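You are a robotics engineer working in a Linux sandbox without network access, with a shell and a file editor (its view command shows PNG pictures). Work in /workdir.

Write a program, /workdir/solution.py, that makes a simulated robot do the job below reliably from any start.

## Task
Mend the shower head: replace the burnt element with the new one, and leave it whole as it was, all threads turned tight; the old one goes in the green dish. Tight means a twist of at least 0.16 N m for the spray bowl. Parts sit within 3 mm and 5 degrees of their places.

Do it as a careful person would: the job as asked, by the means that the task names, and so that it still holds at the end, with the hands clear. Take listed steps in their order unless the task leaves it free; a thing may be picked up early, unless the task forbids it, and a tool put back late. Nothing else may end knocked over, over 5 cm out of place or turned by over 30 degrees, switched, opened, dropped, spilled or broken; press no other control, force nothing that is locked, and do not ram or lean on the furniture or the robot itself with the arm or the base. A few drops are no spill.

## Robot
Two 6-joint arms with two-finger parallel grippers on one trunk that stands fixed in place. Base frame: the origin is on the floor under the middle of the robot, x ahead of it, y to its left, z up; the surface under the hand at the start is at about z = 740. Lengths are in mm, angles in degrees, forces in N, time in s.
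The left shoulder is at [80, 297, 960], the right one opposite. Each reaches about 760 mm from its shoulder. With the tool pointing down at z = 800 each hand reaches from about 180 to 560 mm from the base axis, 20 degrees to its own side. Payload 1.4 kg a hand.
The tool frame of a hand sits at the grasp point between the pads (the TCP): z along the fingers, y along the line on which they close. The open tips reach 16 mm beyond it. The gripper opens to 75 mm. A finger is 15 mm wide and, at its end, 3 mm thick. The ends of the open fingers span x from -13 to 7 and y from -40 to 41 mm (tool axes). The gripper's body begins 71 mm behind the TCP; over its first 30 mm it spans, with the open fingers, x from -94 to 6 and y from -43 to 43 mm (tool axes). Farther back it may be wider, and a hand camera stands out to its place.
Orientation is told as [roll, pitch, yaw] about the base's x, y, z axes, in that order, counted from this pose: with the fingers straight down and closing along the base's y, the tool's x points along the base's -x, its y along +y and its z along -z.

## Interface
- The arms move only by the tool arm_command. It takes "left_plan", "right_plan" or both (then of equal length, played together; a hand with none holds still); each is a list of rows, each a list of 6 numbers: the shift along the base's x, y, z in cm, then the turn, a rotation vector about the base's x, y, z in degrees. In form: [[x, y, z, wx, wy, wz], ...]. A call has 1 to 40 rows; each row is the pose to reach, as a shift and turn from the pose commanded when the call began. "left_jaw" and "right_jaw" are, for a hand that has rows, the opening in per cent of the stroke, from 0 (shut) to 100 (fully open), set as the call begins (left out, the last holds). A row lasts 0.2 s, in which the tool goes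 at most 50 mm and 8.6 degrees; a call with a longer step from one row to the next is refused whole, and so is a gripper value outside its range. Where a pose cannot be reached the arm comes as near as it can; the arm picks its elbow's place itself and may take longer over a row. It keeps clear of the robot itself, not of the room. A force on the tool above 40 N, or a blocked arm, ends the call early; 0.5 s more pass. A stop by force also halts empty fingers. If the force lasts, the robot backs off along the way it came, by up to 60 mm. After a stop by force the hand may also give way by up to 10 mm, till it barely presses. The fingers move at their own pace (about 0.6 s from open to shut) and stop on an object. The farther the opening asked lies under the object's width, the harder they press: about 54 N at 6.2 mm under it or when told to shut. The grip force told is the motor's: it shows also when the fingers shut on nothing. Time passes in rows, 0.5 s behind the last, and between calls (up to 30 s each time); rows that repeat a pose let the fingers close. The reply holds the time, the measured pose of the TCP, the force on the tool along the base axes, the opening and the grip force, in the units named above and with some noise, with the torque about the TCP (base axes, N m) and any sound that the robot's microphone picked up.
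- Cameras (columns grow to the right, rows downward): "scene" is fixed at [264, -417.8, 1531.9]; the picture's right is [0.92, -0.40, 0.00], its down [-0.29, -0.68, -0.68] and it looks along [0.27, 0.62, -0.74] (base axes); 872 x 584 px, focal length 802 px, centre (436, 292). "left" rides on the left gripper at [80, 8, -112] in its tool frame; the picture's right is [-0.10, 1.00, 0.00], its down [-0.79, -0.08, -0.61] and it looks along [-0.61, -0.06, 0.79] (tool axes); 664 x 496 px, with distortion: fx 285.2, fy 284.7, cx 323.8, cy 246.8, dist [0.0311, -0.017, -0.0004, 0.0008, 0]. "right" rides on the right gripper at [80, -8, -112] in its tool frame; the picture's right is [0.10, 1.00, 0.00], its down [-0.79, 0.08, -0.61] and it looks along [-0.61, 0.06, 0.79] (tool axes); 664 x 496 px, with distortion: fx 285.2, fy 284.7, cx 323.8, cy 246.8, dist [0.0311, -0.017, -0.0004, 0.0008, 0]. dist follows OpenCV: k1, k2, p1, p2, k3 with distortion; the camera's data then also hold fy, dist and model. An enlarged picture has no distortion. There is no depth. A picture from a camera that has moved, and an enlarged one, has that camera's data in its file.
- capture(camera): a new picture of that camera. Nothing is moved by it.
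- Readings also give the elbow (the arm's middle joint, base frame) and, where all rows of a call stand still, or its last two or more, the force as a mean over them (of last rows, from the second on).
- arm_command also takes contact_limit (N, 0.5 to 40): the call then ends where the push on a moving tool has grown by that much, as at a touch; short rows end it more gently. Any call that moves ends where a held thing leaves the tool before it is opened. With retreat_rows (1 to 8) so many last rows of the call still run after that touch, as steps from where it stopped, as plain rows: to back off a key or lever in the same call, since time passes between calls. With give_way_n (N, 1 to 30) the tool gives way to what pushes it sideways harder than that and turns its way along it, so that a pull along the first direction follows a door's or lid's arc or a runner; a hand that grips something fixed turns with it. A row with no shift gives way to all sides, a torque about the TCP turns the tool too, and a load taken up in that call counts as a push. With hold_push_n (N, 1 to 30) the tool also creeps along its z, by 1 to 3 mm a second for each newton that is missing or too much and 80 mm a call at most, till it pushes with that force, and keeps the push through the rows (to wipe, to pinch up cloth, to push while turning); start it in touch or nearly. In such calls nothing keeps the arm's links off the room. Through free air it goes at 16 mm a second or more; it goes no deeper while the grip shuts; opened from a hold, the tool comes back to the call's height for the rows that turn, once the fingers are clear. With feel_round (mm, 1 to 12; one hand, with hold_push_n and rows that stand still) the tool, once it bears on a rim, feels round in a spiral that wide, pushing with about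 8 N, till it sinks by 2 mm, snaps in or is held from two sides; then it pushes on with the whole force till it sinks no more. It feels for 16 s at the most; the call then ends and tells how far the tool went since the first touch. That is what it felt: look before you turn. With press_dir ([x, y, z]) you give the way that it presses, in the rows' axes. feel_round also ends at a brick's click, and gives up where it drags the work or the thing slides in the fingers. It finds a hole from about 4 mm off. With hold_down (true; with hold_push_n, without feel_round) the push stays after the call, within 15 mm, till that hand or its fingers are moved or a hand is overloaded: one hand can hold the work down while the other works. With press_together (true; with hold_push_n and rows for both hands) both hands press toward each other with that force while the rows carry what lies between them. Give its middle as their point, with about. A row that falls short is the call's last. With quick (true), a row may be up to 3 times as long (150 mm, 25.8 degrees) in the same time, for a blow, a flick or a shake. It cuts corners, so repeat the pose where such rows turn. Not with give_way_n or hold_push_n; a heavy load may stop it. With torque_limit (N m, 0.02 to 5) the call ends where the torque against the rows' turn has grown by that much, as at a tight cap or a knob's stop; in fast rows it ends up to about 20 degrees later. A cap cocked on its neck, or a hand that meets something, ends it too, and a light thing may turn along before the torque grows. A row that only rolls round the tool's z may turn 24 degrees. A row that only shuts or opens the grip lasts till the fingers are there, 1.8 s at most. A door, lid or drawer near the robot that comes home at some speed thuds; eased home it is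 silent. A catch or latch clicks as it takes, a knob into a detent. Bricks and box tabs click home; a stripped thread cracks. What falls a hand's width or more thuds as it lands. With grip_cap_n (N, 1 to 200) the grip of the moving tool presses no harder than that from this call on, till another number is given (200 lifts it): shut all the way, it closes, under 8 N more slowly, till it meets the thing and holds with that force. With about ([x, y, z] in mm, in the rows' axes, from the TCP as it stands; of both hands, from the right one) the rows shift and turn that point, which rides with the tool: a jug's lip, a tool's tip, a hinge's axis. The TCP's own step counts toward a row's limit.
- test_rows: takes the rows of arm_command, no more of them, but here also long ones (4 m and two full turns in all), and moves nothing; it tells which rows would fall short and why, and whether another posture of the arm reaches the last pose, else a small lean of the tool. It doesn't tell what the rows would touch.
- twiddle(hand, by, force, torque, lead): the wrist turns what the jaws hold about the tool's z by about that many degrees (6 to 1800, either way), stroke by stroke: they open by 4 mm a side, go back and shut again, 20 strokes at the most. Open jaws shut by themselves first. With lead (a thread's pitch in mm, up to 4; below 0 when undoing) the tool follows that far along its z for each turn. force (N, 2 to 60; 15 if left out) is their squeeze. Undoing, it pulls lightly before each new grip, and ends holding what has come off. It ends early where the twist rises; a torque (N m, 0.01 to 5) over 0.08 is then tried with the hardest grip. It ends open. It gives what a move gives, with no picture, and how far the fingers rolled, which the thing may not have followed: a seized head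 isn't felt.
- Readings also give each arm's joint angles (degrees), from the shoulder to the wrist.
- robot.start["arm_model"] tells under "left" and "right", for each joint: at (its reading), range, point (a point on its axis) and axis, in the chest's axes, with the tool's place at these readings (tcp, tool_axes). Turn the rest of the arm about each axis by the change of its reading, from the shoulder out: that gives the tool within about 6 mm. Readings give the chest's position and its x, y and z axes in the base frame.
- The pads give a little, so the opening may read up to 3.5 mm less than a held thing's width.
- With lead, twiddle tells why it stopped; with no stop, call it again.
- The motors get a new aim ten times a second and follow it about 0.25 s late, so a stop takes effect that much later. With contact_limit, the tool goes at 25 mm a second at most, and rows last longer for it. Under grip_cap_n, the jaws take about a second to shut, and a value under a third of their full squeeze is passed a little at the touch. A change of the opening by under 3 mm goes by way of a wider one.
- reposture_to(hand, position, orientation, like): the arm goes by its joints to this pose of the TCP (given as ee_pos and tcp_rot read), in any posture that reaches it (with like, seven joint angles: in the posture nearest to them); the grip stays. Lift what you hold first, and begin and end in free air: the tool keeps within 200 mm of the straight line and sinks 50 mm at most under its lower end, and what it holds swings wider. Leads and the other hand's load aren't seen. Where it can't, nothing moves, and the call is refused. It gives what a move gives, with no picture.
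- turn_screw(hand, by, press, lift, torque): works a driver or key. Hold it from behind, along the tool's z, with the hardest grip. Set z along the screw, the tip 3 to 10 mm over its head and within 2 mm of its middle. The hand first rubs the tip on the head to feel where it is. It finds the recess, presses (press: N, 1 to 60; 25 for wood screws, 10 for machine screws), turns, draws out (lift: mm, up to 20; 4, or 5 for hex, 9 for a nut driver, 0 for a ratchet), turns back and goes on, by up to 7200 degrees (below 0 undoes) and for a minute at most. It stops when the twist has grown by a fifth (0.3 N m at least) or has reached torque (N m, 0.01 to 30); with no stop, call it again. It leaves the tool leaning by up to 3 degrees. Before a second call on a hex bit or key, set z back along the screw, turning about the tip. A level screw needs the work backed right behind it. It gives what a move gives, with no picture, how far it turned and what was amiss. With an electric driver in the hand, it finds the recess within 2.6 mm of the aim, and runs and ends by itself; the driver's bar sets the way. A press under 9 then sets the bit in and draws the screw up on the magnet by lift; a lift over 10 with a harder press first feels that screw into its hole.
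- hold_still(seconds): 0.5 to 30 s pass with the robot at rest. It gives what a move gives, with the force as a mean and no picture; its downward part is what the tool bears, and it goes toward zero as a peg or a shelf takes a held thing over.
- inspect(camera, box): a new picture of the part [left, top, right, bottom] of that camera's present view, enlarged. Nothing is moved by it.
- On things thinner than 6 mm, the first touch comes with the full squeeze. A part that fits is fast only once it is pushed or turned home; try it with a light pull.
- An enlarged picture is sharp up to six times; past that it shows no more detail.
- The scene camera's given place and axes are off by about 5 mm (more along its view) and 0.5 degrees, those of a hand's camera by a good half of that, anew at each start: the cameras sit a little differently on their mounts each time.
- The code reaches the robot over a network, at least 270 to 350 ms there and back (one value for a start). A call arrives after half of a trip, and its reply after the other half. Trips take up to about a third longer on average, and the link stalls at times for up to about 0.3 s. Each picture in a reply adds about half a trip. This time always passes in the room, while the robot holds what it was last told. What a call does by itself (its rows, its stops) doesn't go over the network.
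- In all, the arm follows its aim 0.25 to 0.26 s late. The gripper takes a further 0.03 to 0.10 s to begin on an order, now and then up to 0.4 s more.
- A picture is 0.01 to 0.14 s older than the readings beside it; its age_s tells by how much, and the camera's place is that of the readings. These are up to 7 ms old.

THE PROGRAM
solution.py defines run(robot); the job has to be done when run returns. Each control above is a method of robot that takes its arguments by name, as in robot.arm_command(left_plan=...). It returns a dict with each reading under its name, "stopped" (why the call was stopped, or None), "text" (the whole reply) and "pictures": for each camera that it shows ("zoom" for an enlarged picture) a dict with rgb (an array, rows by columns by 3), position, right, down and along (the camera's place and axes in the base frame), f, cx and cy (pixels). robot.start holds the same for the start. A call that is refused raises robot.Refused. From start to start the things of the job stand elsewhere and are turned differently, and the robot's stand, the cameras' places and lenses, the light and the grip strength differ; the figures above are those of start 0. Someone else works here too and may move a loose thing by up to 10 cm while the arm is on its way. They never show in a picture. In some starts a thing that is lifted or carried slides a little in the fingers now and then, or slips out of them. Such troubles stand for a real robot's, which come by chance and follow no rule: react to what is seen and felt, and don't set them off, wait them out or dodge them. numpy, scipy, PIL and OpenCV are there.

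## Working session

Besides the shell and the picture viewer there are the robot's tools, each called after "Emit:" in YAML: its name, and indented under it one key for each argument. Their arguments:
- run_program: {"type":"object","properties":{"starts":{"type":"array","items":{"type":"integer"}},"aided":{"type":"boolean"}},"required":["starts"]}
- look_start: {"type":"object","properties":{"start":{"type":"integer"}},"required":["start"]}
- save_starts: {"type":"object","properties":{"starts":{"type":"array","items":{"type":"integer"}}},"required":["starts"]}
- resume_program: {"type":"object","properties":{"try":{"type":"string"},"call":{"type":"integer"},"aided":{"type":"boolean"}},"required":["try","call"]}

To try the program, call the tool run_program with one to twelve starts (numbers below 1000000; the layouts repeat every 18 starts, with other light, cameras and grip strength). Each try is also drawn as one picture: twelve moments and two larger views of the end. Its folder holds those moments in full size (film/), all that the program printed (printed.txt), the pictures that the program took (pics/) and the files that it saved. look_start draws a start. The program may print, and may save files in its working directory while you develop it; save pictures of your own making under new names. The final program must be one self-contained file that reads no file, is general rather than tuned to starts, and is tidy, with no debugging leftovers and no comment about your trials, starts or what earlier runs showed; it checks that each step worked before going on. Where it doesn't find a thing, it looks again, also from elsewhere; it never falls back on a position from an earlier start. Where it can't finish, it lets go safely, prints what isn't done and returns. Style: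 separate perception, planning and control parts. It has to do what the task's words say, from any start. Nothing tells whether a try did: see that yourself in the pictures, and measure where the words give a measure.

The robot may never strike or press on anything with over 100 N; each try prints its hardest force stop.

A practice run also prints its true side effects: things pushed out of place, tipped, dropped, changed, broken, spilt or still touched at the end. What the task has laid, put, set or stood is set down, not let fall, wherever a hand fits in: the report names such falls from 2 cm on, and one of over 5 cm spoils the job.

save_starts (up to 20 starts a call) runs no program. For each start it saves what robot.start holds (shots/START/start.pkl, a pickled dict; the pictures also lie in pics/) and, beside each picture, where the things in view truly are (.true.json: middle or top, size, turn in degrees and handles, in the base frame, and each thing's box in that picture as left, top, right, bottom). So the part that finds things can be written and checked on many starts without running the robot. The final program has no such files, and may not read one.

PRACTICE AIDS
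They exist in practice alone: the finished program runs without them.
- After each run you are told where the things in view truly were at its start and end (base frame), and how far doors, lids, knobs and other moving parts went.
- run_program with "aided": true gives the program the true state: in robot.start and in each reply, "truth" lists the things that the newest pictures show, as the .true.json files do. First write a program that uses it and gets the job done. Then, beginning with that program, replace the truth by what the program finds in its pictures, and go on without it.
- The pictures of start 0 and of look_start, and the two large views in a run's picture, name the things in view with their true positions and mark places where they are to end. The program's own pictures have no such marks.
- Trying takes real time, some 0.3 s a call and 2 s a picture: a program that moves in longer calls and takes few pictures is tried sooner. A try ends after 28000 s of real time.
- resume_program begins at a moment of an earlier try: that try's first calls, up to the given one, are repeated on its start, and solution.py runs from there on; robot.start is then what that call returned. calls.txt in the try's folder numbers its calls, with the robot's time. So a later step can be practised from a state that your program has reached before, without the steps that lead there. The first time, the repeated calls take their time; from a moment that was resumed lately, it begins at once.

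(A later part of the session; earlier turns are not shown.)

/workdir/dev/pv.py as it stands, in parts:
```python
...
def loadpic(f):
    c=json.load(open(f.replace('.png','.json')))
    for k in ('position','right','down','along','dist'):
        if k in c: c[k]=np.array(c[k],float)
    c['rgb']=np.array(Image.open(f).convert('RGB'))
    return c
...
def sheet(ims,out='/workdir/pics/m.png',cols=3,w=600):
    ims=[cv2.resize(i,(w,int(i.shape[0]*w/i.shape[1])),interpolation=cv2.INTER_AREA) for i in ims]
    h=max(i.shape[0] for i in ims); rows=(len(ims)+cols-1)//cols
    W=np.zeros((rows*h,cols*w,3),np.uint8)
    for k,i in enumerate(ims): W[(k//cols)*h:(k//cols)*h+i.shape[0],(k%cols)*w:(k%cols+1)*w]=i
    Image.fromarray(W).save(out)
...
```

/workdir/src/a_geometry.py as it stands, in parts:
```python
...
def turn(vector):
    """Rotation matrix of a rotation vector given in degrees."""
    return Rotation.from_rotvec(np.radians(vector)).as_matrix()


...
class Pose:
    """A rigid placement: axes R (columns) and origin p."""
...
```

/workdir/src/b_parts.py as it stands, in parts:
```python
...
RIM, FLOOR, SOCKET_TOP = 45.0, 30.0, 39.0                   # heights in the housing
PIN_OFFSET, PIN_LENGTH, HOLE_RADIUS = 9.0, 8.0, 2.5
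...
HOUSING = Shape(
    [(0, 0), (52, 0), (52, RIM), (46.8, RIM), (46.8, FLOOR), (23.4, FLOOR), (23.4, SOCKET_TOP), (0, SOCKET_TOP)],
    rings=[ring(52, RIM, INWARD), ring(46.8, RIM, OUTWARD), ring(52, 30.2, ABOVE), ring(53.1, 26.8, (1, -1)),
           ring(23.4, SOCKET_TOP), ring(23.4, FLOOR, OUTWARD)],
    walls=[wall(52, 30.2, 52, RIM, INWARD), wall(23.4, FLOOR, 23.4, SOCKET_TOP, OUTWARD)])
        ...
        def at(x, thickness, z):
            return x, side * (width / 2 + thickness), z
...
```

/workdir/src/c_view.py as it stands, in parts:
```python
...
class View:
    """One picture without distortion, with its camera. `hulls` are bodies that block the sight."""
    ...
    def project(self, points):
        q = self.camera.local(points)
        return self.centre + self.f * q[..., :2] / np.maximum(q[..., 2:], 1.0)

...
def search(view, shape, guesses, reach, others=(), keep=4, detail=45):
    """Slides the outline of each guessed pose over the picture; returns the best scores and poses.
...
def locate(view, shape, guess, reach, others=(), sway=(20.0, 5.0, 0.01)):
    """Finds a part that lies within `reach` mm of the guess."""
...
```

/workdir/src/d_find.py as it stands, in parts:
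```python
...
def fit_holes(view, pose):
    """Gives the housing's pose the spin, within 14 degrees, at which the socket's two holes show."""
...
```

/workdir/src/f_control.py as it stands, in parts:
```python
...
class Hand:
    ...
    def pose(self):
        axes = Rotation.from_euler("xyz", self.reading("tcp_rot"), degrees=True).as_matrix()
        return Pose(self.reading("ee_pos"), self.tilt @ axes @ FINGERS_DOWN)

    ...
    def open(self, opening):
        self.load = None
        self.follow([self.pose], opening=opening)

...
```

```bash
cd /workdir; for f in dev/trace.py dev/full.py dev/rev.py dev/off.py dev/pv.py dev/plantest.py dev/dishtest.py /tmp/sub.py; do echo "### $f"; cat $f; done; ls dev; ls runs/032_start34
```

```text
### dev/trace.py


# ---------------- development only ----------------
import pickle as _pk, base64 as _b64, time as _tm
from PIL import Image as _Im
np.set_printoptions(precision=1,suppress=True,linewidth=200)
class Tracer:
    def __init__(s,robot):
        s._r=robot; s.start=robot.start; s.Refused=robot.Refused; s.n=0; s.truth={}; s.job=None; s.t=0
    def __getattr__(s,name):
        def f(**kw):
            r=getattr(s._r,name)(**kw); s.n+=1; _T[0]=s
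            t=r.get('truth')
            if t is not None: s.truth={o['name']:o for o in (t['things'] if isinstance(t,dict) else t)}
            if 'time' in r and name not in('capture','inspect'):
                s.t=r['time']
                h=kw.get('hand') or ('left' if 'left_plan' in kw or 'right_plan' not in kw else 'right')
                plan=kw.get(h+'_plan'); o={k:v for k,v in kw.items() if not k.endswith('_plan')}
                ex=[l for l in r['text'].split('\n') if not l.startswith(("left joints","right joints",'left_','right_','time','chest'))]
                print(f"[{s.n}] t={r['time']} {name[:4]} {h} {len(plan) if plan else ''} {np.array(plan[-1])*[10,10,10,1,1,1] if plan else ''} {o or ''} -> p={r[h+'_ee_pos']} r={r[h+'_tcp_rot']} F={r[h+'_wrist_force']} Tz={r[h+'_torque'][2]} w={r[h+'_width']} g={r[h+'_grasp_force']} {ex or ''}")
            else: print(f"[{s.n}] {name} {kw}")
            return r
        return f
_T=[None]; _cnt=[0]
def tr(*names):
    T=_T[0].truth
    if T: print('      TRUE',[(n,T[n]['centre'],T[n]['yaw'],T[n]['tilt']) for n in T if 'centre' in T[n] and any(k in n for k in names)])
def _name(shape):
    return next((k for k,v in globals().items() if v is shape and k.isupper()),'shape')
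def _draw(view,shape,pose,others,tag):
    im=view.rgb.copy()
    p,px,n,sg=visible_edges(view,shape,pose,others)
    if len(p):
        o,c=nearest_edges(view,px,n,sg,2.5)
        for u,oo,cc in zip(px,o,c): cv2.circle(im,tuple(np.round(u*16).astype(int).tolist()),12,(0,255,0) if abs(oo)<1.2 and cc>.05 else (255,0,255),-1,cv2.LINE_AA,4)
    _cnt[0]+=1
    _Im.fromarray(im).save(f'fit{_T[0].n:03d}_{_cnt[0]:03d}_{tag}.jpg',quality=85)
_locate=locate
def locate(view,shape,guess,reach,others=(),**kw):
    f=_locate(view,shape,guess,reach,others,**kw)
    print(f"      fit {_name(shape)} p={f.pose.p} d={f.pose.p-guess.p} tilt={f.pose.axis*57.3} yaw={f.pose.yaw:.1f} share={f.share:.2f} n={f.count:.0f}")
    if DRAW: _draw(view,shape,f.pose,others,_name(shape))
    return f
_noz=fit_nozzles
def fit_nozzles(view,pose):
    f=_noz(view,pose)
    print(f"      dots p={f.pose.p} tilt={f.pose.axis[:2]*57.3} yaw={f.pose.yaw:.1f} share={f.share:.2f} n={f.count:.0f}")
    return f
_pins=fit_pins
def fit_pins(view,pose):
    f=_pins(view,pose)
    print(f"      pins yaw={f.pose.yaw:.1f} share={f.share:.2f} n={f.count:.0f}")
    return f
_holes=fit_holes
def fit_holes(view,pose,others=()):
    f=_holes(view,pose,others)
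    print(f"      holes p={f.pose.p} d={f.pose.p-pose.p} yaw={f.pose.yaw:.1f} from {pose.yaw:.1f} share={f.share:.2f} n={f.count:.0f}")
    if DRAW: _draw(view,SOCKET,f.pose,others,'holes')
    return f
DRAW=True
_SH={k:v for k,v in globals().items() if isinstance(v,Shape)}
def _enc(o,job):
    if isinstance(o,Pose): return ('P',o.p.tolist(),o.R.tolist())
    if isinstance(o,np.ndarray): return ('A',o.tolist())
    if isinstance(o,Part): return ('part',(job.parts+[job.housing]).index(o))
    if isinstance(o,(list,tuple)): return ('L',[_enc(x,job) for x in o])
    if isinstance(o,(bool,str,type(None))): return ('V',o)
    if isinstance(o,(int,float,np.number)): return ('V',float(o))
    return None
def _dec(e,job):
    return {'P':lambda:Pose(e[1],e[2]),'A':lambda:np.array(e[1]),'part':lambda:(job.parts+[job.housing])[e[1]],'L':lambda:[_dec(x,job) for x in e[1]],'V':lambda:e[1]}[e[0]]()
def checkpoint(job,tag):
    job.rig.call('hold_still',seconds=0.5)
    st={'job':{k:_enc(v,job) for k,v in vars(job).items() if k not in('parts','bowl','chamber','burnt','new','housing','hands') and _enc(v,job)},
        'places':[_enc(p.place,job) for p in job.parts+[job.housing]],
        'hands':{h.side:{k:_enc(v,job) for k,v in vars(h).items() if _enc(v,job)} for h in (job.left,job.right)},
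        'wide':{k:(v.f,v.centre.tolist(),v.size.tolist(),_enc(v.camera,job)) for k,v in job.rig.wide.items()},'n':job.rig.robot.n,'tag':tag}
    open(f'state_{tag}.txt','w').write(repr(st)); print(f'=== checkpoint {tag} at call {job.rig.robot.n}')
def restore(robot,st):
    job=Job.__new__(Job); R=Tracer(robot); R.n=st['n']; _T[0]=R
    def rig_init(s,robot):
        s.robot=robot; s.readings=dict(robot.start); s.wide={}; s.sounds=''
        for k,(f,c,sz,cam) in st['wide'].items():
            v=View.__new__(View); v.f,v.centre,v.size,v.camera=f,np.array(c),np.array(sz),_dec(cam,None); s.wide[k]=v
    Rig.__init__=rig_init; job.__init__(R)
    for k,e in st['job'].items(): setattr(job,k,_dec(e,job))
    for p,e in zip(job.parts+[job.housing],st['places']): p.place=_dec(e,job)
    for h in (job.left,job.right):
        for k,e in st['hands'][h.side].items(): setattr(h,k,_dec(e,job))
    return job
### dev/full.py
_att=Job.attempt
def _attempt(self,step):
    print(f'##### {step.__name__} t={self.rig.robot.t} undone={self.undone:.0f}')
    r=_att(self,step)
    if r and step.__name__ not in('withdraw','free_hands') and CHECK: checkpoint(self,step.__name__)
    return r
Job.attempt=_attempt
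def _wrap(cls,name,show=None):
    f=getattr(cls,name)
    def g(self,*a,**k):
        r=f(self,*a,**k)
        if show: print('   ',name,show(self,r,*a,**k))
        return r
    g.__name__=name; setattr(cls,name,g)
_wrap(Job,'see_in_housing',lambda s,r,h,p,*a,**k:(p.name,r.p,r.axis[:2]*57.3,round(r.yaw,1),tr(p.name,'housing')))
_wrap(Job,'bowl_height',lambda s,r,*a:(round(r,1),round(s.undone),tr('bowl','housing')))
_wrap(Job,'best_grasp',lambda s,r,h,p,*a,**k:(h.side,p.name,r))
_wrap(Job,'hunt',lambda s,r,p:(p.name,p.middle,p.place.axis*57.3,tr(p.name)))
_wrap(Job,'see_dish',lambda s,r,c:(r,s.dish and s.dish.p,tr('green dish')))
_wrap(Job,'take',lambda s,r,h,p:(p.name,round(s.undone),tr(p.name)))
_wrap(Job,'put_down',lambda s,r,h,p:(p.p,tr('')))
_fr=fit_resting
def fit_resting(view,shape,colour,spot):
    f=_fr(view,shape,colour,spot)
    print(f"      resting {_name(shape)} at {spot} p={f.pose.p} tilt={f.pose.axis*57.3} share={f.share:.2f} n={f.count:.0f}")
    if DRAW: _draw(view,shape,f.pose,(),'resting')
    return f
_fd=find_dish
def find_dish(*a):
    f=_fd(*a); print('      dish',f.pose and f.pose.p,round(float(f.share),2)); return f
CHECK=True
def run(robot):
    if 'STATE' in globals():
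        j=restore(robot,STATE); names=['prepare','remove_bowl','remove_chamber','discard_burnt','insert_new','refit_chamber','refit_bowl']
        for n in names[names.index(STATE['tag'])+1:]:
            if not j.attempt(getattr(j,n)): print('GAVE UP'); break
        j.attempt(j.withdraw)
    else: Job(Tracer(robot)).work()
### dev/rev.py
import sys,re,os,glob,collections,numpy as np
for d in sys.argv[1:]:
  for d in sorted(glob.glob(f'/workdir/runs/{d}*')):
    f=d+'/log.txt' if os.path.exists(d+'/log.txt') else d+'/printed.txt'
    L=open(f).read().split('\n'); n=0; out=[]; sh=collections.defaultdict(list)
    for l in L:
        m=re.match(r'\[(\d+)\]',l)
        if m: n=int(m[1])
        if l.startswith('#####'): out.append(l.split()[1]+f'@{n}')
        if l.startswith(('Trouble','Not done','Traceback')): out.append(f'\n    !{n} '+l[:110])
        for h in re.findall(r"heard: ([^']*)",l): out.append(f'<{h}@{n}>')
        if 'out of reach, appr' in l: out.append(f'<reach@{n}>')
        if 'stopped in' in l and 'torque grew' not in l: out.append(f'<stop@{n}>')
        m=re.search(r'F=\[([^\]]*)\]',l)
        if m and 'hold_push' not in l:
            F=np.array(eval(m[1]))
            if np.linalg.norm(F)>10: out.append(f'<F{np.linalg.norm(F):.0f}@{n}>')
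        m=re.match(r'\s+(fit \w+|dots|pins|holes|resting \w+).*share=([\d.]+)',l)
        if m: sh[m[1].replace('fit ','')].append((float(m[2]),n))
    print(os.path.basename(d),' '.join(out))
    print('    min:',' '.join(f'{k}={min(v)[0]}@{min(v)[1]}' for k,v in sh.items()))
### dev/off.py
import glob,json,pickle,time
for f in sorted(glob.glob('/workdir/src/*.py')): exec(open(f).read())
exec(open('/workdir/dev/trace.py').read())
class R0:
    Refused=Exception
    start=pickle.load(open('/workdir/shots/0/start.pkl','rb'))
def load(f): return restore(R0(),eval(open(f).read()))
def settool(h,t):
    h.tilt=np.eye(3); h.rig.readings[h.side+'_ee_pos']=t.p; h.rig.readings[h.side+'_tcp_rot']=Rotation.from_matrix(t.R@FINGERS_DOWN).as_euler('xyz',True)
def grab(j,h,p,any_way=False,limit=None):
    g,m=j.best_grasp(h,p,limit,any_way); settool(h,p.tool(g)); h.load=p; h.grip=h.pose.inverse()@p.place; h.rig.readings[h.side+'_width']=p.width
    return round(m,1),round(h.yaw-bearing(h.side,h.pose.p)),g
### dev/pv.py
import json, pickle, glob, time, sys, os
from PIL import Image
for _f in ('a_geometry','b_models','b_parts','c_view','d_find'): exec(open(f'/workdir/src/{_f}.py').read())
np.set_printoptions(precision=2,suppress=True,linewidth=170)
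def loadpic(f):
    c=json.load(open(f.replace('.png','.json')))
    for k in ('position','right','down','along','dist'):
        if k in c: c[k]=np.array(c[k],float)
    c['rgb']=np.array(Image.open(f).convert('RGB'))
    return c
def overlay(view,items,others=(),im=None):
    im=view.rgb.copy() if im is None else im
    for shape,pose in items:
        p,px,n,sg=visible_edges(view,shape,pose,others)
        if not len(p): continue
        o,c=nearest_edges(view,px,n,sg,2.5)
        for u,oo,cc in zip(px,o,c):
            cv2.circle(im,tuple(np.round(u*16).astype(int).tolist()),14,(0,255,0) if abs(oo)<1.2 and cc>.05 else (255,0,255),-1,cv2.LINE_AA,4)
    return im
def sheet(ims,out='/workdir/pics/m.png',cols=3,w=600):
    ims=[cv2.resize(i,(w,int(i.shape[0]*w/i.shape[1])),interpolation=cv2.INTER_AREA) for i in ims]
    h=max(i.shape[0] for i in ims); rows=(len(ims)+cols-1)//cols
    W=np.zeros((rows*h,cols*w,3),np.uint8)
    for k,i in enumerate(ims): W[(k//cols)*h:(k//cols)*h+i.shape[0],(k%cols)*w:(k%cols+1)*w]=i
    Image.fromarray(W).save(out)
def tool_of(r,h='left'):
    return Pose(r[h+'_ee_pos'],Rotation.from_euler('xyz',r[h+'_tcp_rot'],degrees=True).as_matrix()@FINGERS_DOWN)
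def shot(k): return pickle.load(open(f'/workdir/shots/{k}/start.pkl','rb'))
def logof(run):
    return {e[0]:e for e in pickle.load(open(f'/workdir/runs/{run}/log.pkl','rb'))}
### dev/plantest.py
import glob,json,pickle,time,sys
for f in sorted(glob.glob('/workdir/src/*.py')): exec(open(f).read())
np.set_printoptions(precision=0,suppress=True,linewidth=200)
class R: Refused=Exception
def settool(h,t):
    h.rig.readings[h.side+'_ee_pos']=t.p; h.rig.readings[h.side+'_tcp_rot']=Rotation.from_matrix(t.R@FINGERS_DOWN).as_euler('xyz',True)
def way(j,h,goal,margin=25):
    r=route(h.side,h.pose,goal,h.body,j.obstacles(),margin); ps=paced(h.pose,r,8,3); settool(h,goal)
    return 'way',round(min(joint_margin(h.side,p) for p in ps)),round(max(p.p[2] for p in ps))
def grab(j,h,p,any_way=False,limit=None):
    g,m=j.best_grasp(h,p,limit,any_way); l=(int(g.lean),g.hold); w=way(j,h,p.tool(g,45)); settool(h,p.tool(g)); h.load=p; h.grip=h.pose.inverse()@p.place; h.rig.readings[h.side+'_width']=p.width
    return round(float(m),1),round(h.yaw-bearing(h.side,h.pose.p)),l,w
def rest(h):
    o=1 if h.side=='left' else -1; settool(h,Pose([165, 500 * o, 960], attitude(60 * o, 5)))
for k in map(int,sys.argv[1:]):
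    r=R(); r.start=pickle.load(open(f'shots/{k}/start.pkl','rb')); j=Job(r); L=j.left; rest(L); rest(j.right)
    T={o['name']:o for o in json.load(open(f'shots/{k}/pics/000_scene.true.json'))['things']}
    c=T['spray bowl']['centre']; j.note_head(Pose([c[0],c[1],752])); j.bowl.place=Pose([c[0],c[1],788])
    j.clutter=[np.array([c[0]+x,c[1]-155,760]) for x in (-10,120)]
    j.dish=Pose([*T['green dish']['centre'][:2],756],turn(Z*T['green dish']['yaw']))
    n=T['new element']
    if n['tilt']:
        Rr=turn(Z*(n['yaw']-90 if k==5 else n['yaw']+90))@turn(Y*90)@turn(Z*45); j.new.place=Pose(np.array(n['centre'])-Rr@Z*24.5,Rr)
    else: j.new.place=Pose([*n['centre'][:2],752],turn(Z*(n['yaw']+90)))
    out=[k,c[:2]]
    t=time.time()
    for p in (j.bowl,j.chamber):
        g=grab(j,L,p); p.place=j.parking_place(L,L); w=way(j,L,L.holding(p.place).shifted(Z*16),14); L.load=None; out+=['\n  ',p.name[:3],g,p.place.p[:2]-c[:2],w]
    h,hp,ap=j.pulling_hands(); rest(h); out+=['\n   pull',h.side,grab(j,h,j.burnt,limit=ap),np.round(j.dish_margin(h)),way(j,h,j.over_dish(h,38),16)]; h.load=None; rest(h); rest(hp)
    y=j.brace_yaw(hp); axes=attitude(y,50,90 if hp is j.right else -90); tip=j.housing.place.at(Z*45)-38*turn(Z*y)@X; b=Pose(tip-axes@Z*16,axes)
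    out+=['brace',round(joint_margin(hp.side,b)),round(Obstacles(j.obstacles(j.burnt).posts[1:]).clearance(Body(0).pegs(b)))]
    j.burnt.place=None; rest(L)
    g=grab(j,L,j.new); L.load=None; out+=['\n   new',g]
    if g[0]<0:
        rest(L)
        out+=['\n   any',[grab(j,h,j.new,True) for h in (j.right,L)]]; j.right.load=None
        pl=j.laying_place(L,L); w=way(j,L,L.holding(pl).shifted(Z*16),14); j.new.place=pl; L.load=None; out+=['\n   laid',j.new.middle,round(heading(j.new.place.axis)),round(L.yaw-bearing('left',L.pose.p)),w,grab(j,L,j.new)]
        goal=L.holding(L.standing_on(L.held.p + Z * 25, bearing('left', L.held.p))); out+=['up',way(j,L,goal.shifted(Z * max(j.obstacles().lift(L.body.pegs(goal), 25), 0)),20)]; L.load=None
    out+=['\n   plug',round(j.plugging(L,L.grip)[0],1),grab(j,L,j.new,limit=lambda tool:j.plugging(L,tool.inverse()@j.new.place)[0])]; L.load=None
    j.new.place=j.burnt.place=None
    out+=['\n   re',grab(j,L,j.chamber)]; L.load=None; j.chamber.place=None; out+=[grab(j,L,j.bowl)]
    print(*out,round(time.time()-t,1))
### dev/dishtest.py
exec(open('/workdir/dev/pv.py').read())
def find_dish2(view, near, reach):
    cell = 3.0
    span = np.arange(-reach - 90, reach + 90.1, cell)
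    ground = np.stack(np.broadcast_arrays(near[0] + span, near[1] + span[:, None], BOARD_TOP + 16), -1)
    pixels = view.project(ground)
    seen = view.shows(pixels) & (view.camera.local(ground)[..., 2] > 20)
    green = (seen & is_green(view.sample(view.tone, pixels))).astype(np.float32)
    square = np.stack(np.meshgrid(*[np.arange(-30, 31) * cell] * 2), -1)
    best = (0.0, None)
    for yaw in np.arange(0, 90, 5.0):
        beyond = np.linalg.norm(np.maximum(np.abs(square @ turn(Z * yaw)[:2, :2]) - 40, 0), axis=-1) - 13
        wall, around = np.abs(beyond) < 3, np.abs(beyond - 16) < 8
        score = cv2.matchTemplate(green, (wall / wall.sum() - around / around.sum()).astype(np.float32), cv2.TM_CCORR)
        row, column = np.unravel_index(score.argmax(), score.shape)
        if score.max() > best[0]:
            best = (score.max(), Pose([*ground[row + 30, column + 30, :2], BOARD_TOP + 4], turn(Z * yaw)))
    return Fit(best[1], best[0])
for run,true in (('031_start18',(504,-55)),('031_start23',(475,-25))):
    for f in sorted(glob.glob(f'runs/{run}/pics/1*_left.png')+glob.glob(f'runs/{run}/pics/1*_scene.png')):
        v=View(loadpic(f)); r=find_dish(v,np.array([*true,756.]),130); print(f,r.pose and (r.pose.p-[*true,756],round(r.pose.yaw)),round(float(r.share),2))
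for k in range(18):
    s=shot(k); T={o['name']:o for o in json.load(open(f'shots/{k}/pics/000_scene.true.json'))['things']}
    if 'green dish' not in T: print(k,'hidden'); continue
    t=np.array(T['green dish']['centre'][:2]); r=find_dish(View(s['pictures']['scene']),np.r_[t+[30,-20],756],130); print(k,r.pose and (r.pose.p[:2]-t,round(r.pose.yaw),T['green dish']['yaw']%90),round(float(r.share),2))
### /tmp/sub.py
def sub(f,a,b,n=1):
    f='/workdir/src/'+f if '/' not in f else f
    s=open(f).read(); assert s.count(a)>=1,(f,a); open(f,'w').write(s.replace(a,b) if n==0 else s.replace(a,b,n))
def between(f,a,b,new):
    f='/workdir/src/'+f if '/' not in f else f
    s=open(f).read(); i=s.index(a); k=s.index(b,i); open(f,'w').write(s[:i]+new+s[k:])
dishtest.py
dishtest2.py
e1.py
e2.py
e3.py
e4.py
e5.py
e6.py
e7.py
e8.py
e9.py
fitdims.py
full.py
ik.py
ik2.py
lib0.py
models0.py
off.py
plantest.py
pv.py
rev.py
trace.py
vu.py
x1.py
x2.py
calls.txt
film
film.png
fit004_001_BOWL.jpg
fit007_002_resting.jpg
fit008_003_shape.jpg
fit009_004_shape.jpg
fit012_005_shape.jpg
fit013_006_shape.jpg
fit015_007_BOWL.jpg
fit017_008_BOWL.jpg
fit019_009_BOWL.jpg
fit021_010_BOWL.jpg
fit023_011_BOWL.jpg
fit025_012_BOWL.jpg
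fit027_013_BOWL.jpg
fit029_014_BOWL.jpg
fit031_015_BOWL.jpg
fit036_016_BOWL.jpg
fit038_017_BOWL.jpg
fit043_018_BOWL.jpg
fit045_019_BOWL.jpg
fit050_020_BOWL.jpg
fit052_021_BOWL.jpg
fit057_022_BOWL.jpg
fit059_023_BOWL.jpg
fit064_024_BOWL.jpg
fit066_025_BOWL.jpg
fit071_026_BOWL.jpg
fit073_027_BOWL.jpg
fit078_028_BOWL.jpg
fit080_029_BOWL.jpg
fit084_030_BOWL.jpg
fit084_031_HOUSING_SIDE.jpg
fit087_032_BOWL.jpg
fit092_033_BOWL.jpg
fit096_034_CHAMBER.jpg
fit098_035_CHAMBER.jpg
fit100_036_CHAMBER.jpg
fit104_037_CHAMBER.jpg
fit109_038_CHAMBER.jpg
fit113_039_HOUSING.jpg
fit115_040_HOUSING.jpg
fit119_041_ELEMENT.jpg
fit121_042_ELEMENT.jpg
fit123_043_ELEMENT.jpg
fit125_044_ELEMENT.jpg
fit137_045_resting.jpg
fit141_046_ELEMENT.jpg
fit143_047_ELEMENT.jpg
fit145_048_ELEMENT.jpg
fit149_049_ELEMENT.jpg
fit150_050_HOUSING.jpg
fit152_051_ELEMENT.jpg
fit153_052_HOUSING.jpg
fit155_053_holes.jpg
fit156_054_ELEMENT.jpg
fit157_055_HOUSING.jpg
fit159_056_ELEMENT.jpg
fit160_057_HOUSING.jpg
fit162_058_ELEMENT.jpg
fit163_059_HOUSING.jpg
fit165_060_ELEMENT.jpg
fit166_061_HOUSING.jpg
fit171_062_ELEMENT.jpg
fit172_063_HOUSING.jpg
fit174_064_ELEMENT.jpg
fit175_065_HOUSING.jpg
fit177_066_holes.jpg
fit178_067_ELEMENT.jpg
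fit179_068_HOUSING.jpg
fit181_069_ELEMENT.jpg
fit182_070_HOUSING.jpg
fit184_071_ELEMENT.jpg
fit185_072_HOUSING.jpg
fit187_073_ELEMENT.jpg
fit188_074_HOUSING.jpg
fit190_075_ELEMENT.jpg
fit191_076_HOUSING.jpg
fit194_077_ELEMENT.jpg
fit195_078_HOUSING.jpg
fit198_079_CHAMBER.jpg
fit200_080_CHAMBER.jpg
fit202_081_CHAMBER.jpg
fit204_082_CHAMBER.jpg
fit207_083_CHAMBER.jpg
fit208_084_HOUSING.jpg
fit210_085_CHAMBER.jpg
fit211_086_HOUSING.jpg
fit213_087_CHAMBER.jpg
fit214_088_HOUSING.jpg
fit215_089_CHAMBER.jpg
fit216_090_HOUSING.jpg
fit218_091_CHAMBER.jpg
fit219_092_HOUSING.jpg
fit221_093_CHAMBER.jpg
fit222_094_HOUSING.jpg
fit225_095_CHAMBER.jpg
fit226_096_HOUSING.jpg
fit229_097_shape.jpg
fit230_098_shape.jpg
fit232_099_BOWL.jpg
fit234_100_BOWL.jpg
fit236_101_BOWL.jpg
fit238_102_BOWL.jpg
fit240_103_BOWL.jpg
fit243_104_BOWL.jpg
fit244_105_BOWL.jpg
fit244_106_HOUSING_SIDE.jpg
fit246_107_BOWL.jpg
fit247_108_BOWL.jpg
fit247_109_HOUSING_SIDE.jpg
fit249_110_BOWL.jpg
fit250_111_BOWL.jpg
fit250_112_HOUSING_SIDE.jpg
fit252_113_BOWL.jpg
fit253_114_BOWL.jpg
fit253_115_HOUSING_SIDE.jpg
fit255_116_BOWL.jpg
fit256_117_BOWL.jpg
fit256_118_HOUSING_SIDE.jpg
fit258_119_BOWL.jpg
fit259_120_BOWL.jpg
fit259_121_HOUSING_SIDE.jpg
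fit261_122_BOWL.jpg
fit262_123_BOWL.jpg
fit262_124_HOUSING_SIDE.jpg
fit266_125_BOWL.jpg
fit268_126_BOWL.jpg
fit270_127_BOWL.jpg
fit272_128_BOWL.jpg
fit274_129_BOWL.jpg
fit276_130_BOWL.jpg
fit278_131_BOWL.jpg
fit280_132_BOWL.jpg
fit282_133_BOWL.jpg
fit287_134_BOWL.jpg
fit289_135_BOWL.jpg
fit294_136_BOWL.jpg
fit296_137_BOWL.jpg
fit301_138_BOWL.jpg
fit303_139_BOWL.jpg
fit306_140_BOWL.jpg
fit306_141_HOUSING_SIDE.jpg
fit309_142_BOWL.jpg
fit311_143_BOWL.jpg
fit314_144_BOWL.jpg
fit314_145_HOUSING_SIDE.jpg
fit317_146_BOWL.jpg
fit319_147_BOWL.jpg
fit322_148_BOWL.jpg
fit322_149_HOUSING_SIDE.jpg
fit325_150_BOWL.jpg
fit327_151_BOWL.jpg
fit330_152_BOWL.jpg
fit330_153_HOUSING_SIDE.jpg
fit333_154_BOWL.jpg
fit335_155_BOWL.jpg
pics
printed.txt
solution.py
state_discard_burnt.txt
state_insert_new.txt
state_prepare.txt
state_refit_bowl.txt
state_refit_chamber.txt
state_remove_bowl.txt
state_remove_chamber.txt
```

```bash
cd /workdir; awk '/##### insert_new/,/##### refit_chamber/' runs/032_start34/printed.txt | cut -c1-330; ls runs/032_start34/pics | head -30; ls runs/032_start34/pics | wc -l
```

```text
##### insert_new t=369.8 undone=900
    best_grasp ('left', 'new element', (Grasp(yaw=np.float64(-32.245229506304284), lean=np.float64(54.0), hold=None), np.float64(9.352317977304782)))
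[140] t=374.9 arm_ left 21 [ 328.3 -376.3 -114.1   13.   -52.9  -86.8] {'left_jaw': 100.0} -> p=[492.7, 128.0, 845.5] r=[-0.4, -53.4, -31.9] F=[0.3, 0.2, 2.7] Tz=0.03 w=74.7 g=0.1 
[141] inspect {'camera': 'left', 'box': [133, 0, 484, 262]}
      fit ELEMENT p=[503.  121.6 757.8] d=[4.4 1.  5.7] tilt=[-3.  -2.1 57.2] yaw=-0.1 share=0.85 n=170
[142] t=378.8 arm_ left 8 [ -0.1  -6.  -18.6   2.   -3.5   0.1] {'left_jaw': 73.33333333333333} -> p=[491.4, 118.6, 826.4] r=[4.7, -55.1, -36.6] F=[-2.0, 0.5, 1.7] Tz=0.02 w=54.7 g=0.1 
[143] inspect {'camera': 'left', 'box': [217, 68, 435, 232]}
      fit ELEMENT p=[497.8 116.2 758.3] d=[-0.6 -2.1  0.7] tilt=[-0.3 -0.2 57.3] yaw=-0.0 share=0.86 n=286
[144] t=382.1 arm_ left 8 [  1.1   1.2 -20.    0.7  -0.8   0.6]  -> p=[492.8, 119.2, 807.3] r=[6.6, -55.3, -37.4] F=[-1.0, 0.7, 1.6] Tz=0.01 w=54.7 g=0.0 
[145] inspect {'camera': 'left', 'box': [212, 108, 430, 270]}
      fit ELEMENT p=[497.1 116.2 758. ] d=[-0.4  0.2 -0.3] tilt=[ 1.2 -0.8 57.3] yaw=-0.0 share=0.90 n=301
[146] inspect {'camera': 'left', 'box': [253, 103, 384, 200]}
      pins yaw=43.0 share=0.56 n=304
[147] t=386.0 arm_ left 2 [0. 0. 0. 0. 0. 0.] {'grip_cap_n': 45.0, 'left_jaw': 0.0} -> p=[494.0, 119.7, 807.6] r=[7.2, -55.5, -37.8] F=[-3.1, 0.4, 3.2] Tz=0.02 w=30.5 g=42.9 
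      TRUE [('new element', [499.0, 122.0, 776.0], 136.0, 0)]
    take ('new element', 900, None)
[148] t=389.4 arm_ left 13 [-16.9 124.7  59.9  -0.   -0.  -44.5]  -> p=[478.5, 245.7, 866.8] r=[8.1, -55.2, -82.4] F=[-4.0, -2.0, 0.6] Tz=0.05 w=30.5 g=43.6 
[149] inspect {'camera': 'left', 'box': [209, 106, 428, 270]}
      fit ELEMENT p=[479.7 238.4 817.3] d=[ 1.5 -0.1 -0.3] tilt=[-1.6  2.  57.2] yaw=-1.1 share=0.92 n=233
[150] inspect {'camera': 'left', 'box': [90, 0, 521, 322]}
      fit HOUSING p=[479.9 235.9 752.2] d=[ 2.8 -2.7 -1.9] tilt=[-2.2  0.9 57.3] yaw=-1.5 share=0.90 n=468
      TRUE [('new element', [476.0, 241.0, 842.0], 92.0, 2), ('shower housing', [506.0, 239.0, 774.0], -89.0, 0)]
    see_in_housing ('new element', array([ 2.3,  1.5, 65.1]), array([0.5, 1. ]), 0.4, None)
[151] t=394.1 arm_ left 8 [-2.1 -1.  -4.8  0.   0.   0. ]  -> p=[474.8, 243.8, 863.3] r=[7.3, -55.2, -82.2] F=[0.4, 0.0, 1.8] Tz=0.06 w=30.5 g=43.7 
[152] inspect {'camera': 'left', 'box': [212, 106, 430, 269]}
      fit ELEMENT p=[475.1 237.7 813.5] d=[-0.  -0.1 -0. ] tilt=[ 0.9  1.1 57.3] yaw=-1.4 share=0.94 n=243
[153] inspect {'camera': 'left', 'box': [167, 0, 460, 219]}
      fit HOUSING p=[475.6 238.  751.8] d=[ 0.1  0.2 -0.2] tilt=[ 0.   0.  57.3] yaw=-1.5 share=0.90 n=697
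      TRUE [('new element', [474.0, 240.0, 839.0], 92.0, 2), ('shower housing', [506.0, 239.0, 774.0], -89.0, 0)]
    see_in_housing ('new element', array([-0.6, -0.3, 61.7]), array([0.8, 1.1]), 0.1, None)
[154] inspect {'camera': 'left', 'box': [252, 101, 384, 199]}
      pins yaw=-0.4 share=0.57 n=311
[155] inspect {'camera': 'left', 'box': [240, 32, 389, 143]}
      holes p=[475.7 238.1 751.8] d=[0.  0.1 0. ] yaw=-3.1 from -1.5 share=0.91 n=744
[156] inspect {'camera': 'left', 'box': [212, 106, 430, 269]}
      fit ELEMENT p=[474.8 237.7 813.2] d=[ 0.  0. -0.] tilt=[ 0.9  1.1 57.3] yaw=-0.4 share=0.93 n=238
[157] inspect {'camera': 'left', 'box': [168, 0, 462, 219]}
      fit HOUSING p=[475.8 238.1 751.9] d=[ 0.  -0.   0.1] tilt=[-0.   0.  57.3] yaw=-3.1 share=0.90 n=698
      TRUE [('new element', [474.0, 240.0, 838.0], 92.0, 2), ('shower housing', [506.0, 239.0, 774.0], -89.0, 0)]
    see_in_housing ('new element', array([-0.9, -0.5, 61.3]), array([0.9, 1.1]), 2.7, None)
[158] t=402.9 arm_ left 8 [  0.5  -0.5 -18.2   1.1  -1.   -2.7]  -> p=[474.4, 242.4, 845.8] r=[9.0, -54.7, -86.0] F=[-1.4, -0.5, 0.9] Tz=0.0 w=30.5 g=43.4 
[159] inspect {'camera': 'left', 'box': [212, 106, 430, 269]}
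      fit ELEMENT p=[474.7 236.2 796.2] d=[ 0.1 -0.1  0. ] tilt=[-0.2  0.6 57.3] yaw=-2.8 share=0.89 n=228
[160] inspect {'camera': 'left', 'box': [171, 12, 465, 232]}
      fit HOUSING p=[475.3 237.2 751.9] d=[-0.5 -0.9  0. ] tilt=[-0.   0.1 57.3] yaw=-3.1 share=0.92 n=716
      TRUE [('new element', [474.0, 239.0, 821.0], 90.0, 2), ('shower housing', [506.0, 239.0, 774.0], -89.0, 0)]
    see_in_housing ('new element', array([-0.5, -1.1, 44.2]), array([-0.2,  0.6]), 0.3, None)
[161] t=407.7 arm_ left 8 [ 0.6  1.1 -1.2  0.   0.   0. ]  -> p=[474.5, 244.2, 844.1] r=[9.0, -54.7, -86.1] F=[-3.2, -1.8, 0.1] Tz=0.02 w=30.5 g=43.1 
[162] inspect {'camera': 'left', 'box': [212, 106, 430, 269]}
      fit ELEMENT p=[475.  238.5 794.5] d=[-0.  -0.1 -0. ] tilt=[-0.2  0.5 57.3] yaw=-2.8 share=0.90 n=232
[163] inspect {'camera': 'left', 'box': [172, 20, 460, 235]}
      fit HOUSING p=[475.8 239.7 751.8] d=[ 0.6  2.4 -0.1] tilt=[ 0.  -0.  57.3] yaw=-3.1 share=0.91 n=714
      TRUE [('new element', [473.0, 239.0, 820.0], 89.0, 2), ('shower housing', [506.0, 239.0, 774.0], -89.0, 0)]
    see_in_housing ('new element', array([-0.8, -1.2, 42.7]), array([-0.2,  0.5]), 0.2, None)
[164] t=412.4 arm_ left 8 [0.8 1.2 0.3 0.  0.  0. ]  -> p=[476.0, 245.4, 843.7] r=[8.9, -54.6, -86.0] F=[-2.8, -1.2, 0.7] Tz=0.02 w=30.5 g=43.6 
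[165] inspect {'camera': 'left', 'box': [212, 106, 430, 269]}
      fit ELEMENT p=[476.7 239.6 794.1] d=[ 0.  0. -0.] tilt=[-0.1  0.6 57.3] yaw=-2.9 share=0.90 n=230
[166] inspect {'camera': 'left', 'box': [169, 19, 459, 236]}
      fit HOUSING p=[475.9 239.4 751.8] d=[ 0.1 -0.4 -0. ] tilt=[-0.   0.  57.3] yaw=-3.1 share=0.91 n=695
      TRUE [('new element', [475.0, 240.0, 819.0], 89.0, 2), ('shower housing', [506.0, 239.0, 774.0], -89.0, 0)]
    see_in_housing ('new element', array([ 0.8,  0.3, 42.3]), array([-0.1,  0.5]), 0.2, None)
[167] t=417.5 arm_ left 10 [0. 0. 0. 0. 0. 0.] {'hold_push_n': 4.0, 'press_dir': [0, 0, -1]} -> p=[477.3, 243.5, 839.5] r=[9.3, -56.0, -86.5] F=[0.6, 2.3, 6.2] Tz=0.04 w=30.5 g=43.2 
[168] t=420.3 arm_ left 10 [0. 0. 0. 0. 0. 0.] {'hold_push_n': 7.0, 'press_dir': [0, 0, -1]} -> p=[477.3, 242.8, 838.7] r=[9.6, -56.4, -86.7] F=[-3.6, 1.8, 8.2] Tz=-0.02 w=30.5 g=43.4 
[169] t=422.3 arm_ left 6 [ 0.  0. 28.  0.  0.  0.]  -> p=[478.5, 244.4, 859.5] r=[9.7, -55.3, -86.8] F=[1.0, 0.5, -2.2] Tz=-0.02 w=30.5 g=43.4 
Trouble: the new element didn't click in
[170] t=423.7 arm_ left 3 [-4.   1.1  6.1 -0.9  4.9 -0.1]  -> p=[475.1, 245.9, 867.3] r=[1.9, -55.3, -80.9] F=[-2.6, -1.6, -0.4] Tz=0.01 w=30.5 g=42.9 
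[171] inspect {'camera': 'left', 'box': [212, 106, 430, 269]}
      fit ELEMENT p=[475.  241.3 817.6] d=[-0.   0.6  0.2] tilt=[-0.4 -0.4 57.3] yaw=-3.5 share=0.91 n=235
[172] inspect {'camera': 'left', 'box': [102, 0, 523, 314]}
      fit HOUSING p=[484.  243.4 751.4] d=[ 8.1  4.1 -0.4] tilt=[-4.2 -1.9 57.1] yaw=-3.1 share=0.90 n=478
      TRUE [('new element', [472.0, 240.0, 844.0], 89.0, 4), ('shower housing', [506.0, 239.0, 774.0], -89.0, 0)]
    see_in_housing ('new element', array([-4.1, -0.1, 66.7]), array([3.7, 1.7]), -0.5, None)
[173] t=428.4 arm_ left 8 [ 0.6 -1.4 -6.5  1.5 -3.8  0. ]  -> p=[472.9, 245.1, 860.4] r=[7.9, -54.2, -86.1] F=[-3.6, -0.7, 0.0] Tz=0.0 w=30.5 g=42.9 
[174] inspect {'camera': 'left', 'box': [212, 106, 431, 269]}
      fit ELEMENT p=[472.9 240.  811. ] d=[ 0. -0.  0.] tilt=[ 0.3  0.  57.3] yaw=-3.8 share=0.93 n=238
[175] inspect {'camera': 'left', 'box': [172, 0, 464, 218]}
      fit HOUSING p=[475.7 238.  751.6] d=[ 0.3 -1.6  0.5] tilt=[ 0.  -0.1 57.3] yaw=-3.1 share=0.91 n=701
      TRUE [('new element', [472.0, 242.0, 836.0], 89.0, 1), ('shower housing', [506.0, 239.0, 774.0], -89.0, 0)]
    see_in_housing ('new element', array([-2.9,  2. , 59.4]), array([0.3, 0.2]), -0.7, None)
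[176] inspect {'camera': 'left', 'box': [252, 101, 384, 199]}
      pins yaw=-2.8 share=0.60 n=323
[177] inspect {'camera': 'left', 'box': [244, 39, 391, 149]}
      holes p=[475.8 237.8 751.7] d=[-0.   0.1  0.1] yaw=0.9 from -3.1 share=0.92 n=749
[178] inspect {'camera': 'left', 'box': [212, 106, 431, 269]}
      fit ELEMENT p=[473.3 239.9 811.1] d=[ 0. -0. -0.] tilt=[ 0.2  0.2 57.3] yaw=-2.8 share=0.94 n=240
[179] inspect {'camera': 'left', 'box': [173, 0, 462, 215]}
      fit HOUSING p=[475.8 237.7 751.7] d=[ 0.  -0.1  0. ] tilt=[ 0.   0.  57.3] yaw=0.9 share=0.91 n=704
      TRUE [('new element', [472.0, 242.0, 836.0], 89.0, 1), ('shower housing', [506.0, 239.0, 774.0], -89.0, 0)]
    see_in_housing ('new element', array([-2.5,  2.2, 59.4]), array([0.2, 0.2]), -3.6, None)
[180] t=436.6 arm_ left 8 [  1.9  -2.4 -16.4   0.2  -0.2   3.6]  -> p=[475.5, 241.0, 844.5] r=[8.7, -54.2, -82.9] F=[0.7, -0.2, 0.8] Tz=-0.04 w=30.5 g=43.3 
[181] inspect {'camera': 'left', 'box': [212, 106, 431, 269]}
      fit ELEMENT p=[476.4 236.3 794.5] d=[ 0.  -0.1 -0. ] tilt=[ 0.  -0.1 57.3] yaw=1.0 share=0.92 n=235
[182] inspect {'camera': 'left', 'box': [168, 15, 462, 235]}
      fit HOUSING p=[475.5 237.7 751.8] d=[-0.3  0.   0. ] tilt=[ 0.1 -0.1 57.3] yaw=0.9 share=0.91 n=700
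      TRUE [('new element', [475.0, 238.0, 820.0], 92.0, 1), ('shower housing', [506.0, 239.0, 774.0], -89.0, 0)]
    see_in_housing ('new element', array([ 0.8, -1.3, 42.8]), array([-0.,  0.]), 0.1, None)
[183] t=440.8 arm_ left 8 [-0.8  1.3  0.3  0.   0.   0. ]  -> p=[474.9, 243.3, 844.4] r=[7.9, -54.2, -82.0] F=[-0.7, 0.4, 1.0] Tz=0.05 w=30.5 g=43.9 
[184] inspect {'camera': 'left', 'box': [212, 106, 431, 269]}
      fit ELEMENT p=[475.3 238.5 794.3] d=[ 0. -0. -0.] tilt=[ 0.5 -0.  57.3] yaw=1.2 share=0.93 n=237
[185] inspect {'camera': 'left', 'box': [172, 20, 461, 235]}
      fit HOUSING p=[476.3 239.9 751.9] d=[0.6 2.4 0.2] tilt=[-0.  -0.1 57.3] yaw=0.9 share=0.91 n=708
      TRUE [('new element', [474.0, 238.0, 819.0], 92.0, 1), ('shower housing', [506.0, 239.0, 774.0], -89.0, 0)]
    see_in_housing ('new element', array([-1. , -1.3, 42.4]), array([0.5, 0. ]), 0.4, None)
[186] t=445.6 arm_ left 9 [1.  1.3 0.6 0.  0.  0. ]  -> p=[475.3, 244.2, 845.4] r=[7.5, -54.2, -81.6] F=[-1.4, -1.4, 1.2] Tz=0.0 w=30.5 g=43.8 
[187] inspect {'camera': 'left', 'box': [212, 106, 431, 269]}
      fit ELEMENT p=[475.4 238.9 795.6] d=[-0.  0. -0.] tilt=[ 0.7  0.1 57.3] yaw=1.3 share=0.93 n=239
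[188] inspect {'camera': 'left', 'box': [171, 15, 464, 233]}
      fit HOUSING p=[476.  239.8 751.9] d=[-0.2  0.  -0. ] tilt=[-0.   0.  57.3] yaw=0.9 share=0.91 n=705
      TRUE [('new element', [474.0, 239.0, 821.0], 93.0, 1), ('shower housing', [506.0, 239.0, 774.0], -89.0, 0)]
    see_in_housing ('new element', array([-0.5, -0.9, 43.8]), array([0.7, 0. ]), 0.4, None)
[189] t=450.5 arm_ left 10 [0. 0. 0. 0. 0. 0.] {'hold_push_n': 4.0, 'press_dir': [0, 0, -1]} -> p=[475.7, 243.7, 832.0] r=[7.6, -54.5, -81.8] F=[-1.2, 0.6, 4.9] Tz=0.02 w=30.5 g=43.3 ['heard: snap']
[190] inspect {'camera': 'left', 'box': [212, 106, 431, 269]}
      fit ELEMENT p=[476.  238.6 782.6] d=[-0.   0.4  0.1] tilt=[ 0.5  0.3 57.3] yaw=1.2 share=0.89 n=229
[191] inspect {'camera': 'left', 'box': [172, 40, 465, 259]}
      fit HOUSING p=[475.8 239.1 751.5] d=[-0.2 -0.8 -0.4] tilt=[ 0.1  0.  57.3] yaw=0.9 share=0.93 n=693
      TRUE [('new element', [475.0, 239.0, 808.0], 93.0, 1), ('shower housing', [506.0, 239.0, 774.0], -89.0, 0)]
    see_in_housing ('new element', array([ 0.1, -0.5, 31.1]), array([0.4, 0.3]), 0.4, None)
[192] t=454.0 arm_ left 2 [0. 0. 0. 0. 0. 0.] {'left_jaw': 73.33333333333333} -> p=[476.0, 243.6, 830.7] r=[7.6, -54.5, -81.8] F=[-2.3, -0.7, 1.2] Tz=-0.02 w=54.6 g=0.1 
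[193] t=455.4 arm_ left 3 [ 0.  0. 30.  0.  0.  0.]  -> p=[477.1, 244.2, 856.9] r=[8.2, -54.4, -82.2] F=[0.3, -0.3, -1.0] Tz=-0.05 w=54.6 g=0.0 
[194] inspect {'camera': 'left', 'box': [201, 55, 423, 221]}
      fit ELEMENT p=[476.4 239.  784.2] d=[0.3 0.4 1.6] tilt=[-0.2  0.2 57.3] yaw=1.2 share=0.91 n=301
[195] inspect {'camera': 'left', 'box': [157, 0, 466, 231]}
      fit HOUSING p=[476.1 240.  753. ] d=[0.1 0.9 1.5] tilt=[-0.1 -0.2 57.3] yaw=0.9 share=0.92 n=633
      TRUE [('new element', [475.0, 239.0, 808.0], 93.0, 0), ('shower housing', [506.0, 239.0, 774.0], -89.0, 0)]
    see_in_housing ('new element', array([ 0.1, -0.7, 31.2]), array([0.1, 0.2]), 0.4, None)
[196] t=459.0 hold left   {'seconds': 0.5} -> p=[477.0, 244.2, 857.2] r=[8.2, -54.4, -82.2] F=[0.7, 0.6, -1.1] Tz=-0.01 w=54.6 g=0.1 
=== checkpoint insert_new at call 196
##### refit_chamber t=459.0 undone=900
000_left.json
000_left.png
000_right.json
000_right.png
000_scene.json
000_scene.png
004_scene.json
004_scene.png
005_zoom.json
005_zoom.png
006_scene.json
006_scene.png
007_scene.json
007_scene.png
008_zoom.json
008_zoom.png
010_zoom.json
010_zoom.png
011_zoom.json
011_zoom.png
015_zoom.json
015_zoom.png
016_zoom.json
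016_zoom.png
019_zoom.json
019_zoom.png
021_zoom.json
021_zoom.png
024_zoom.json
024_zoom.png
306
```

```bash
cd /workdir; cat > dev/holetest.py <<'EOF'
exec(open('/workdir/dev/pv.py').read())
import re
def calls(run):
    L=open(f'/workdir/runs/{run}/printed.txt').read().split('\n')
    pics=[p for p in sorted(glob.glob(f'/workdir/runs/{run}/pics/*.png')) if '/000_' not in p]
    ns=[int(re.match(r'\[(\d+)\]',l)[1]) for l in L if re.match(r'\[\d+\] (inspect|capture)',l)]
    assert len(ns)==len(pics),(len(ns),len(pics))
    return L,dict(zip(ns,pics))
if __name__=='__main__':
  ims=[]
  for run in sorted(os.listdir('runs')):
    if not run.startswith(('032','031')): continue
    try: L,P=calls(run)
    except AssertionError as e: print(run,e); continue
    for i,l in enumerate(L):
        if l.strip().startswith('holes'):
            n=int(re.match(r'\[(\d+)\]',L[i-1])[1]); v=View(loadpic(P[n]))
            tr=[x for x in L[i:i+12] if 'TRUE' in x][0]
            p=np.array([float(x) for x in re.search(r'p=\[([^\]]*)\]',l)[1].split()]); y0=float(re.search(r'from (\S+)',l)[1]); y1=float(re.search(r'yaw=(\S+)',l)[1])
            # raw camera frame differs from the program's: search widely
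            best=None
            for dy in (0,):
                f=locate(v,HOUSING,Pose(p,turn(Z*y0)),20,sway=(20,8,0.01))
            r=[fit_holes(v,f.pose@Pose(R=turn(Z*a))) for a in (-8,0,8)]
            print(run,n,'old',y0,y1,'share',round(f.share,2),'new',[round(x.yaw,1) for x in r],re.search(r"'shower housing', \[[^\]]*\], (\S+),",tr)[1])
            im=v.rgb.copy()
            for s in (-1,1):
                for a in np.arange(0,360,20):
                    u=v.project(r[1].at(np.array([0,s*PIN_OFFSET,SOCKET_TOP])+turn(Z*a)@X*HOLE_RADIUS)); cv2.circle(im,tuple(np.round(u*16).astype(int).tolist()),14,(0,255,0),-1,cv2.LINE_AA,4)
            ims.append(im)
  sheet(ims,cols=3,w=600)
EOF
python dev/holetest.py
```

```text
031_start18 187 old 1.9 4.4 share 0.91 new [4.4, 4.4, 4.4] -90.0
032_start20 210 old -0.7 2.4 share 0.95 new [1.3, 1.3, 0.8] -89.0
032_start27 169 old -0.5 -0.4 share 0.9 new [1.9, 1.9, 1.9] -89.0
032_start30 172 old 0.5 4.5 share 0.93 new [5.5, 5.5, 5.5] -89.0
032_start32 171 old 0.4 -0.8 share 0.93 new [5.4, 5.4, 5.4] -90.0
032_start34 155 old -1.5 -3.1 share 0.92 new [-0.6, -0.6, -1.1] -89.0
032_start34 177 old -3.1 0.9 share 0.93 new [-0.7, -0.7, -0.7] -89.0
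```

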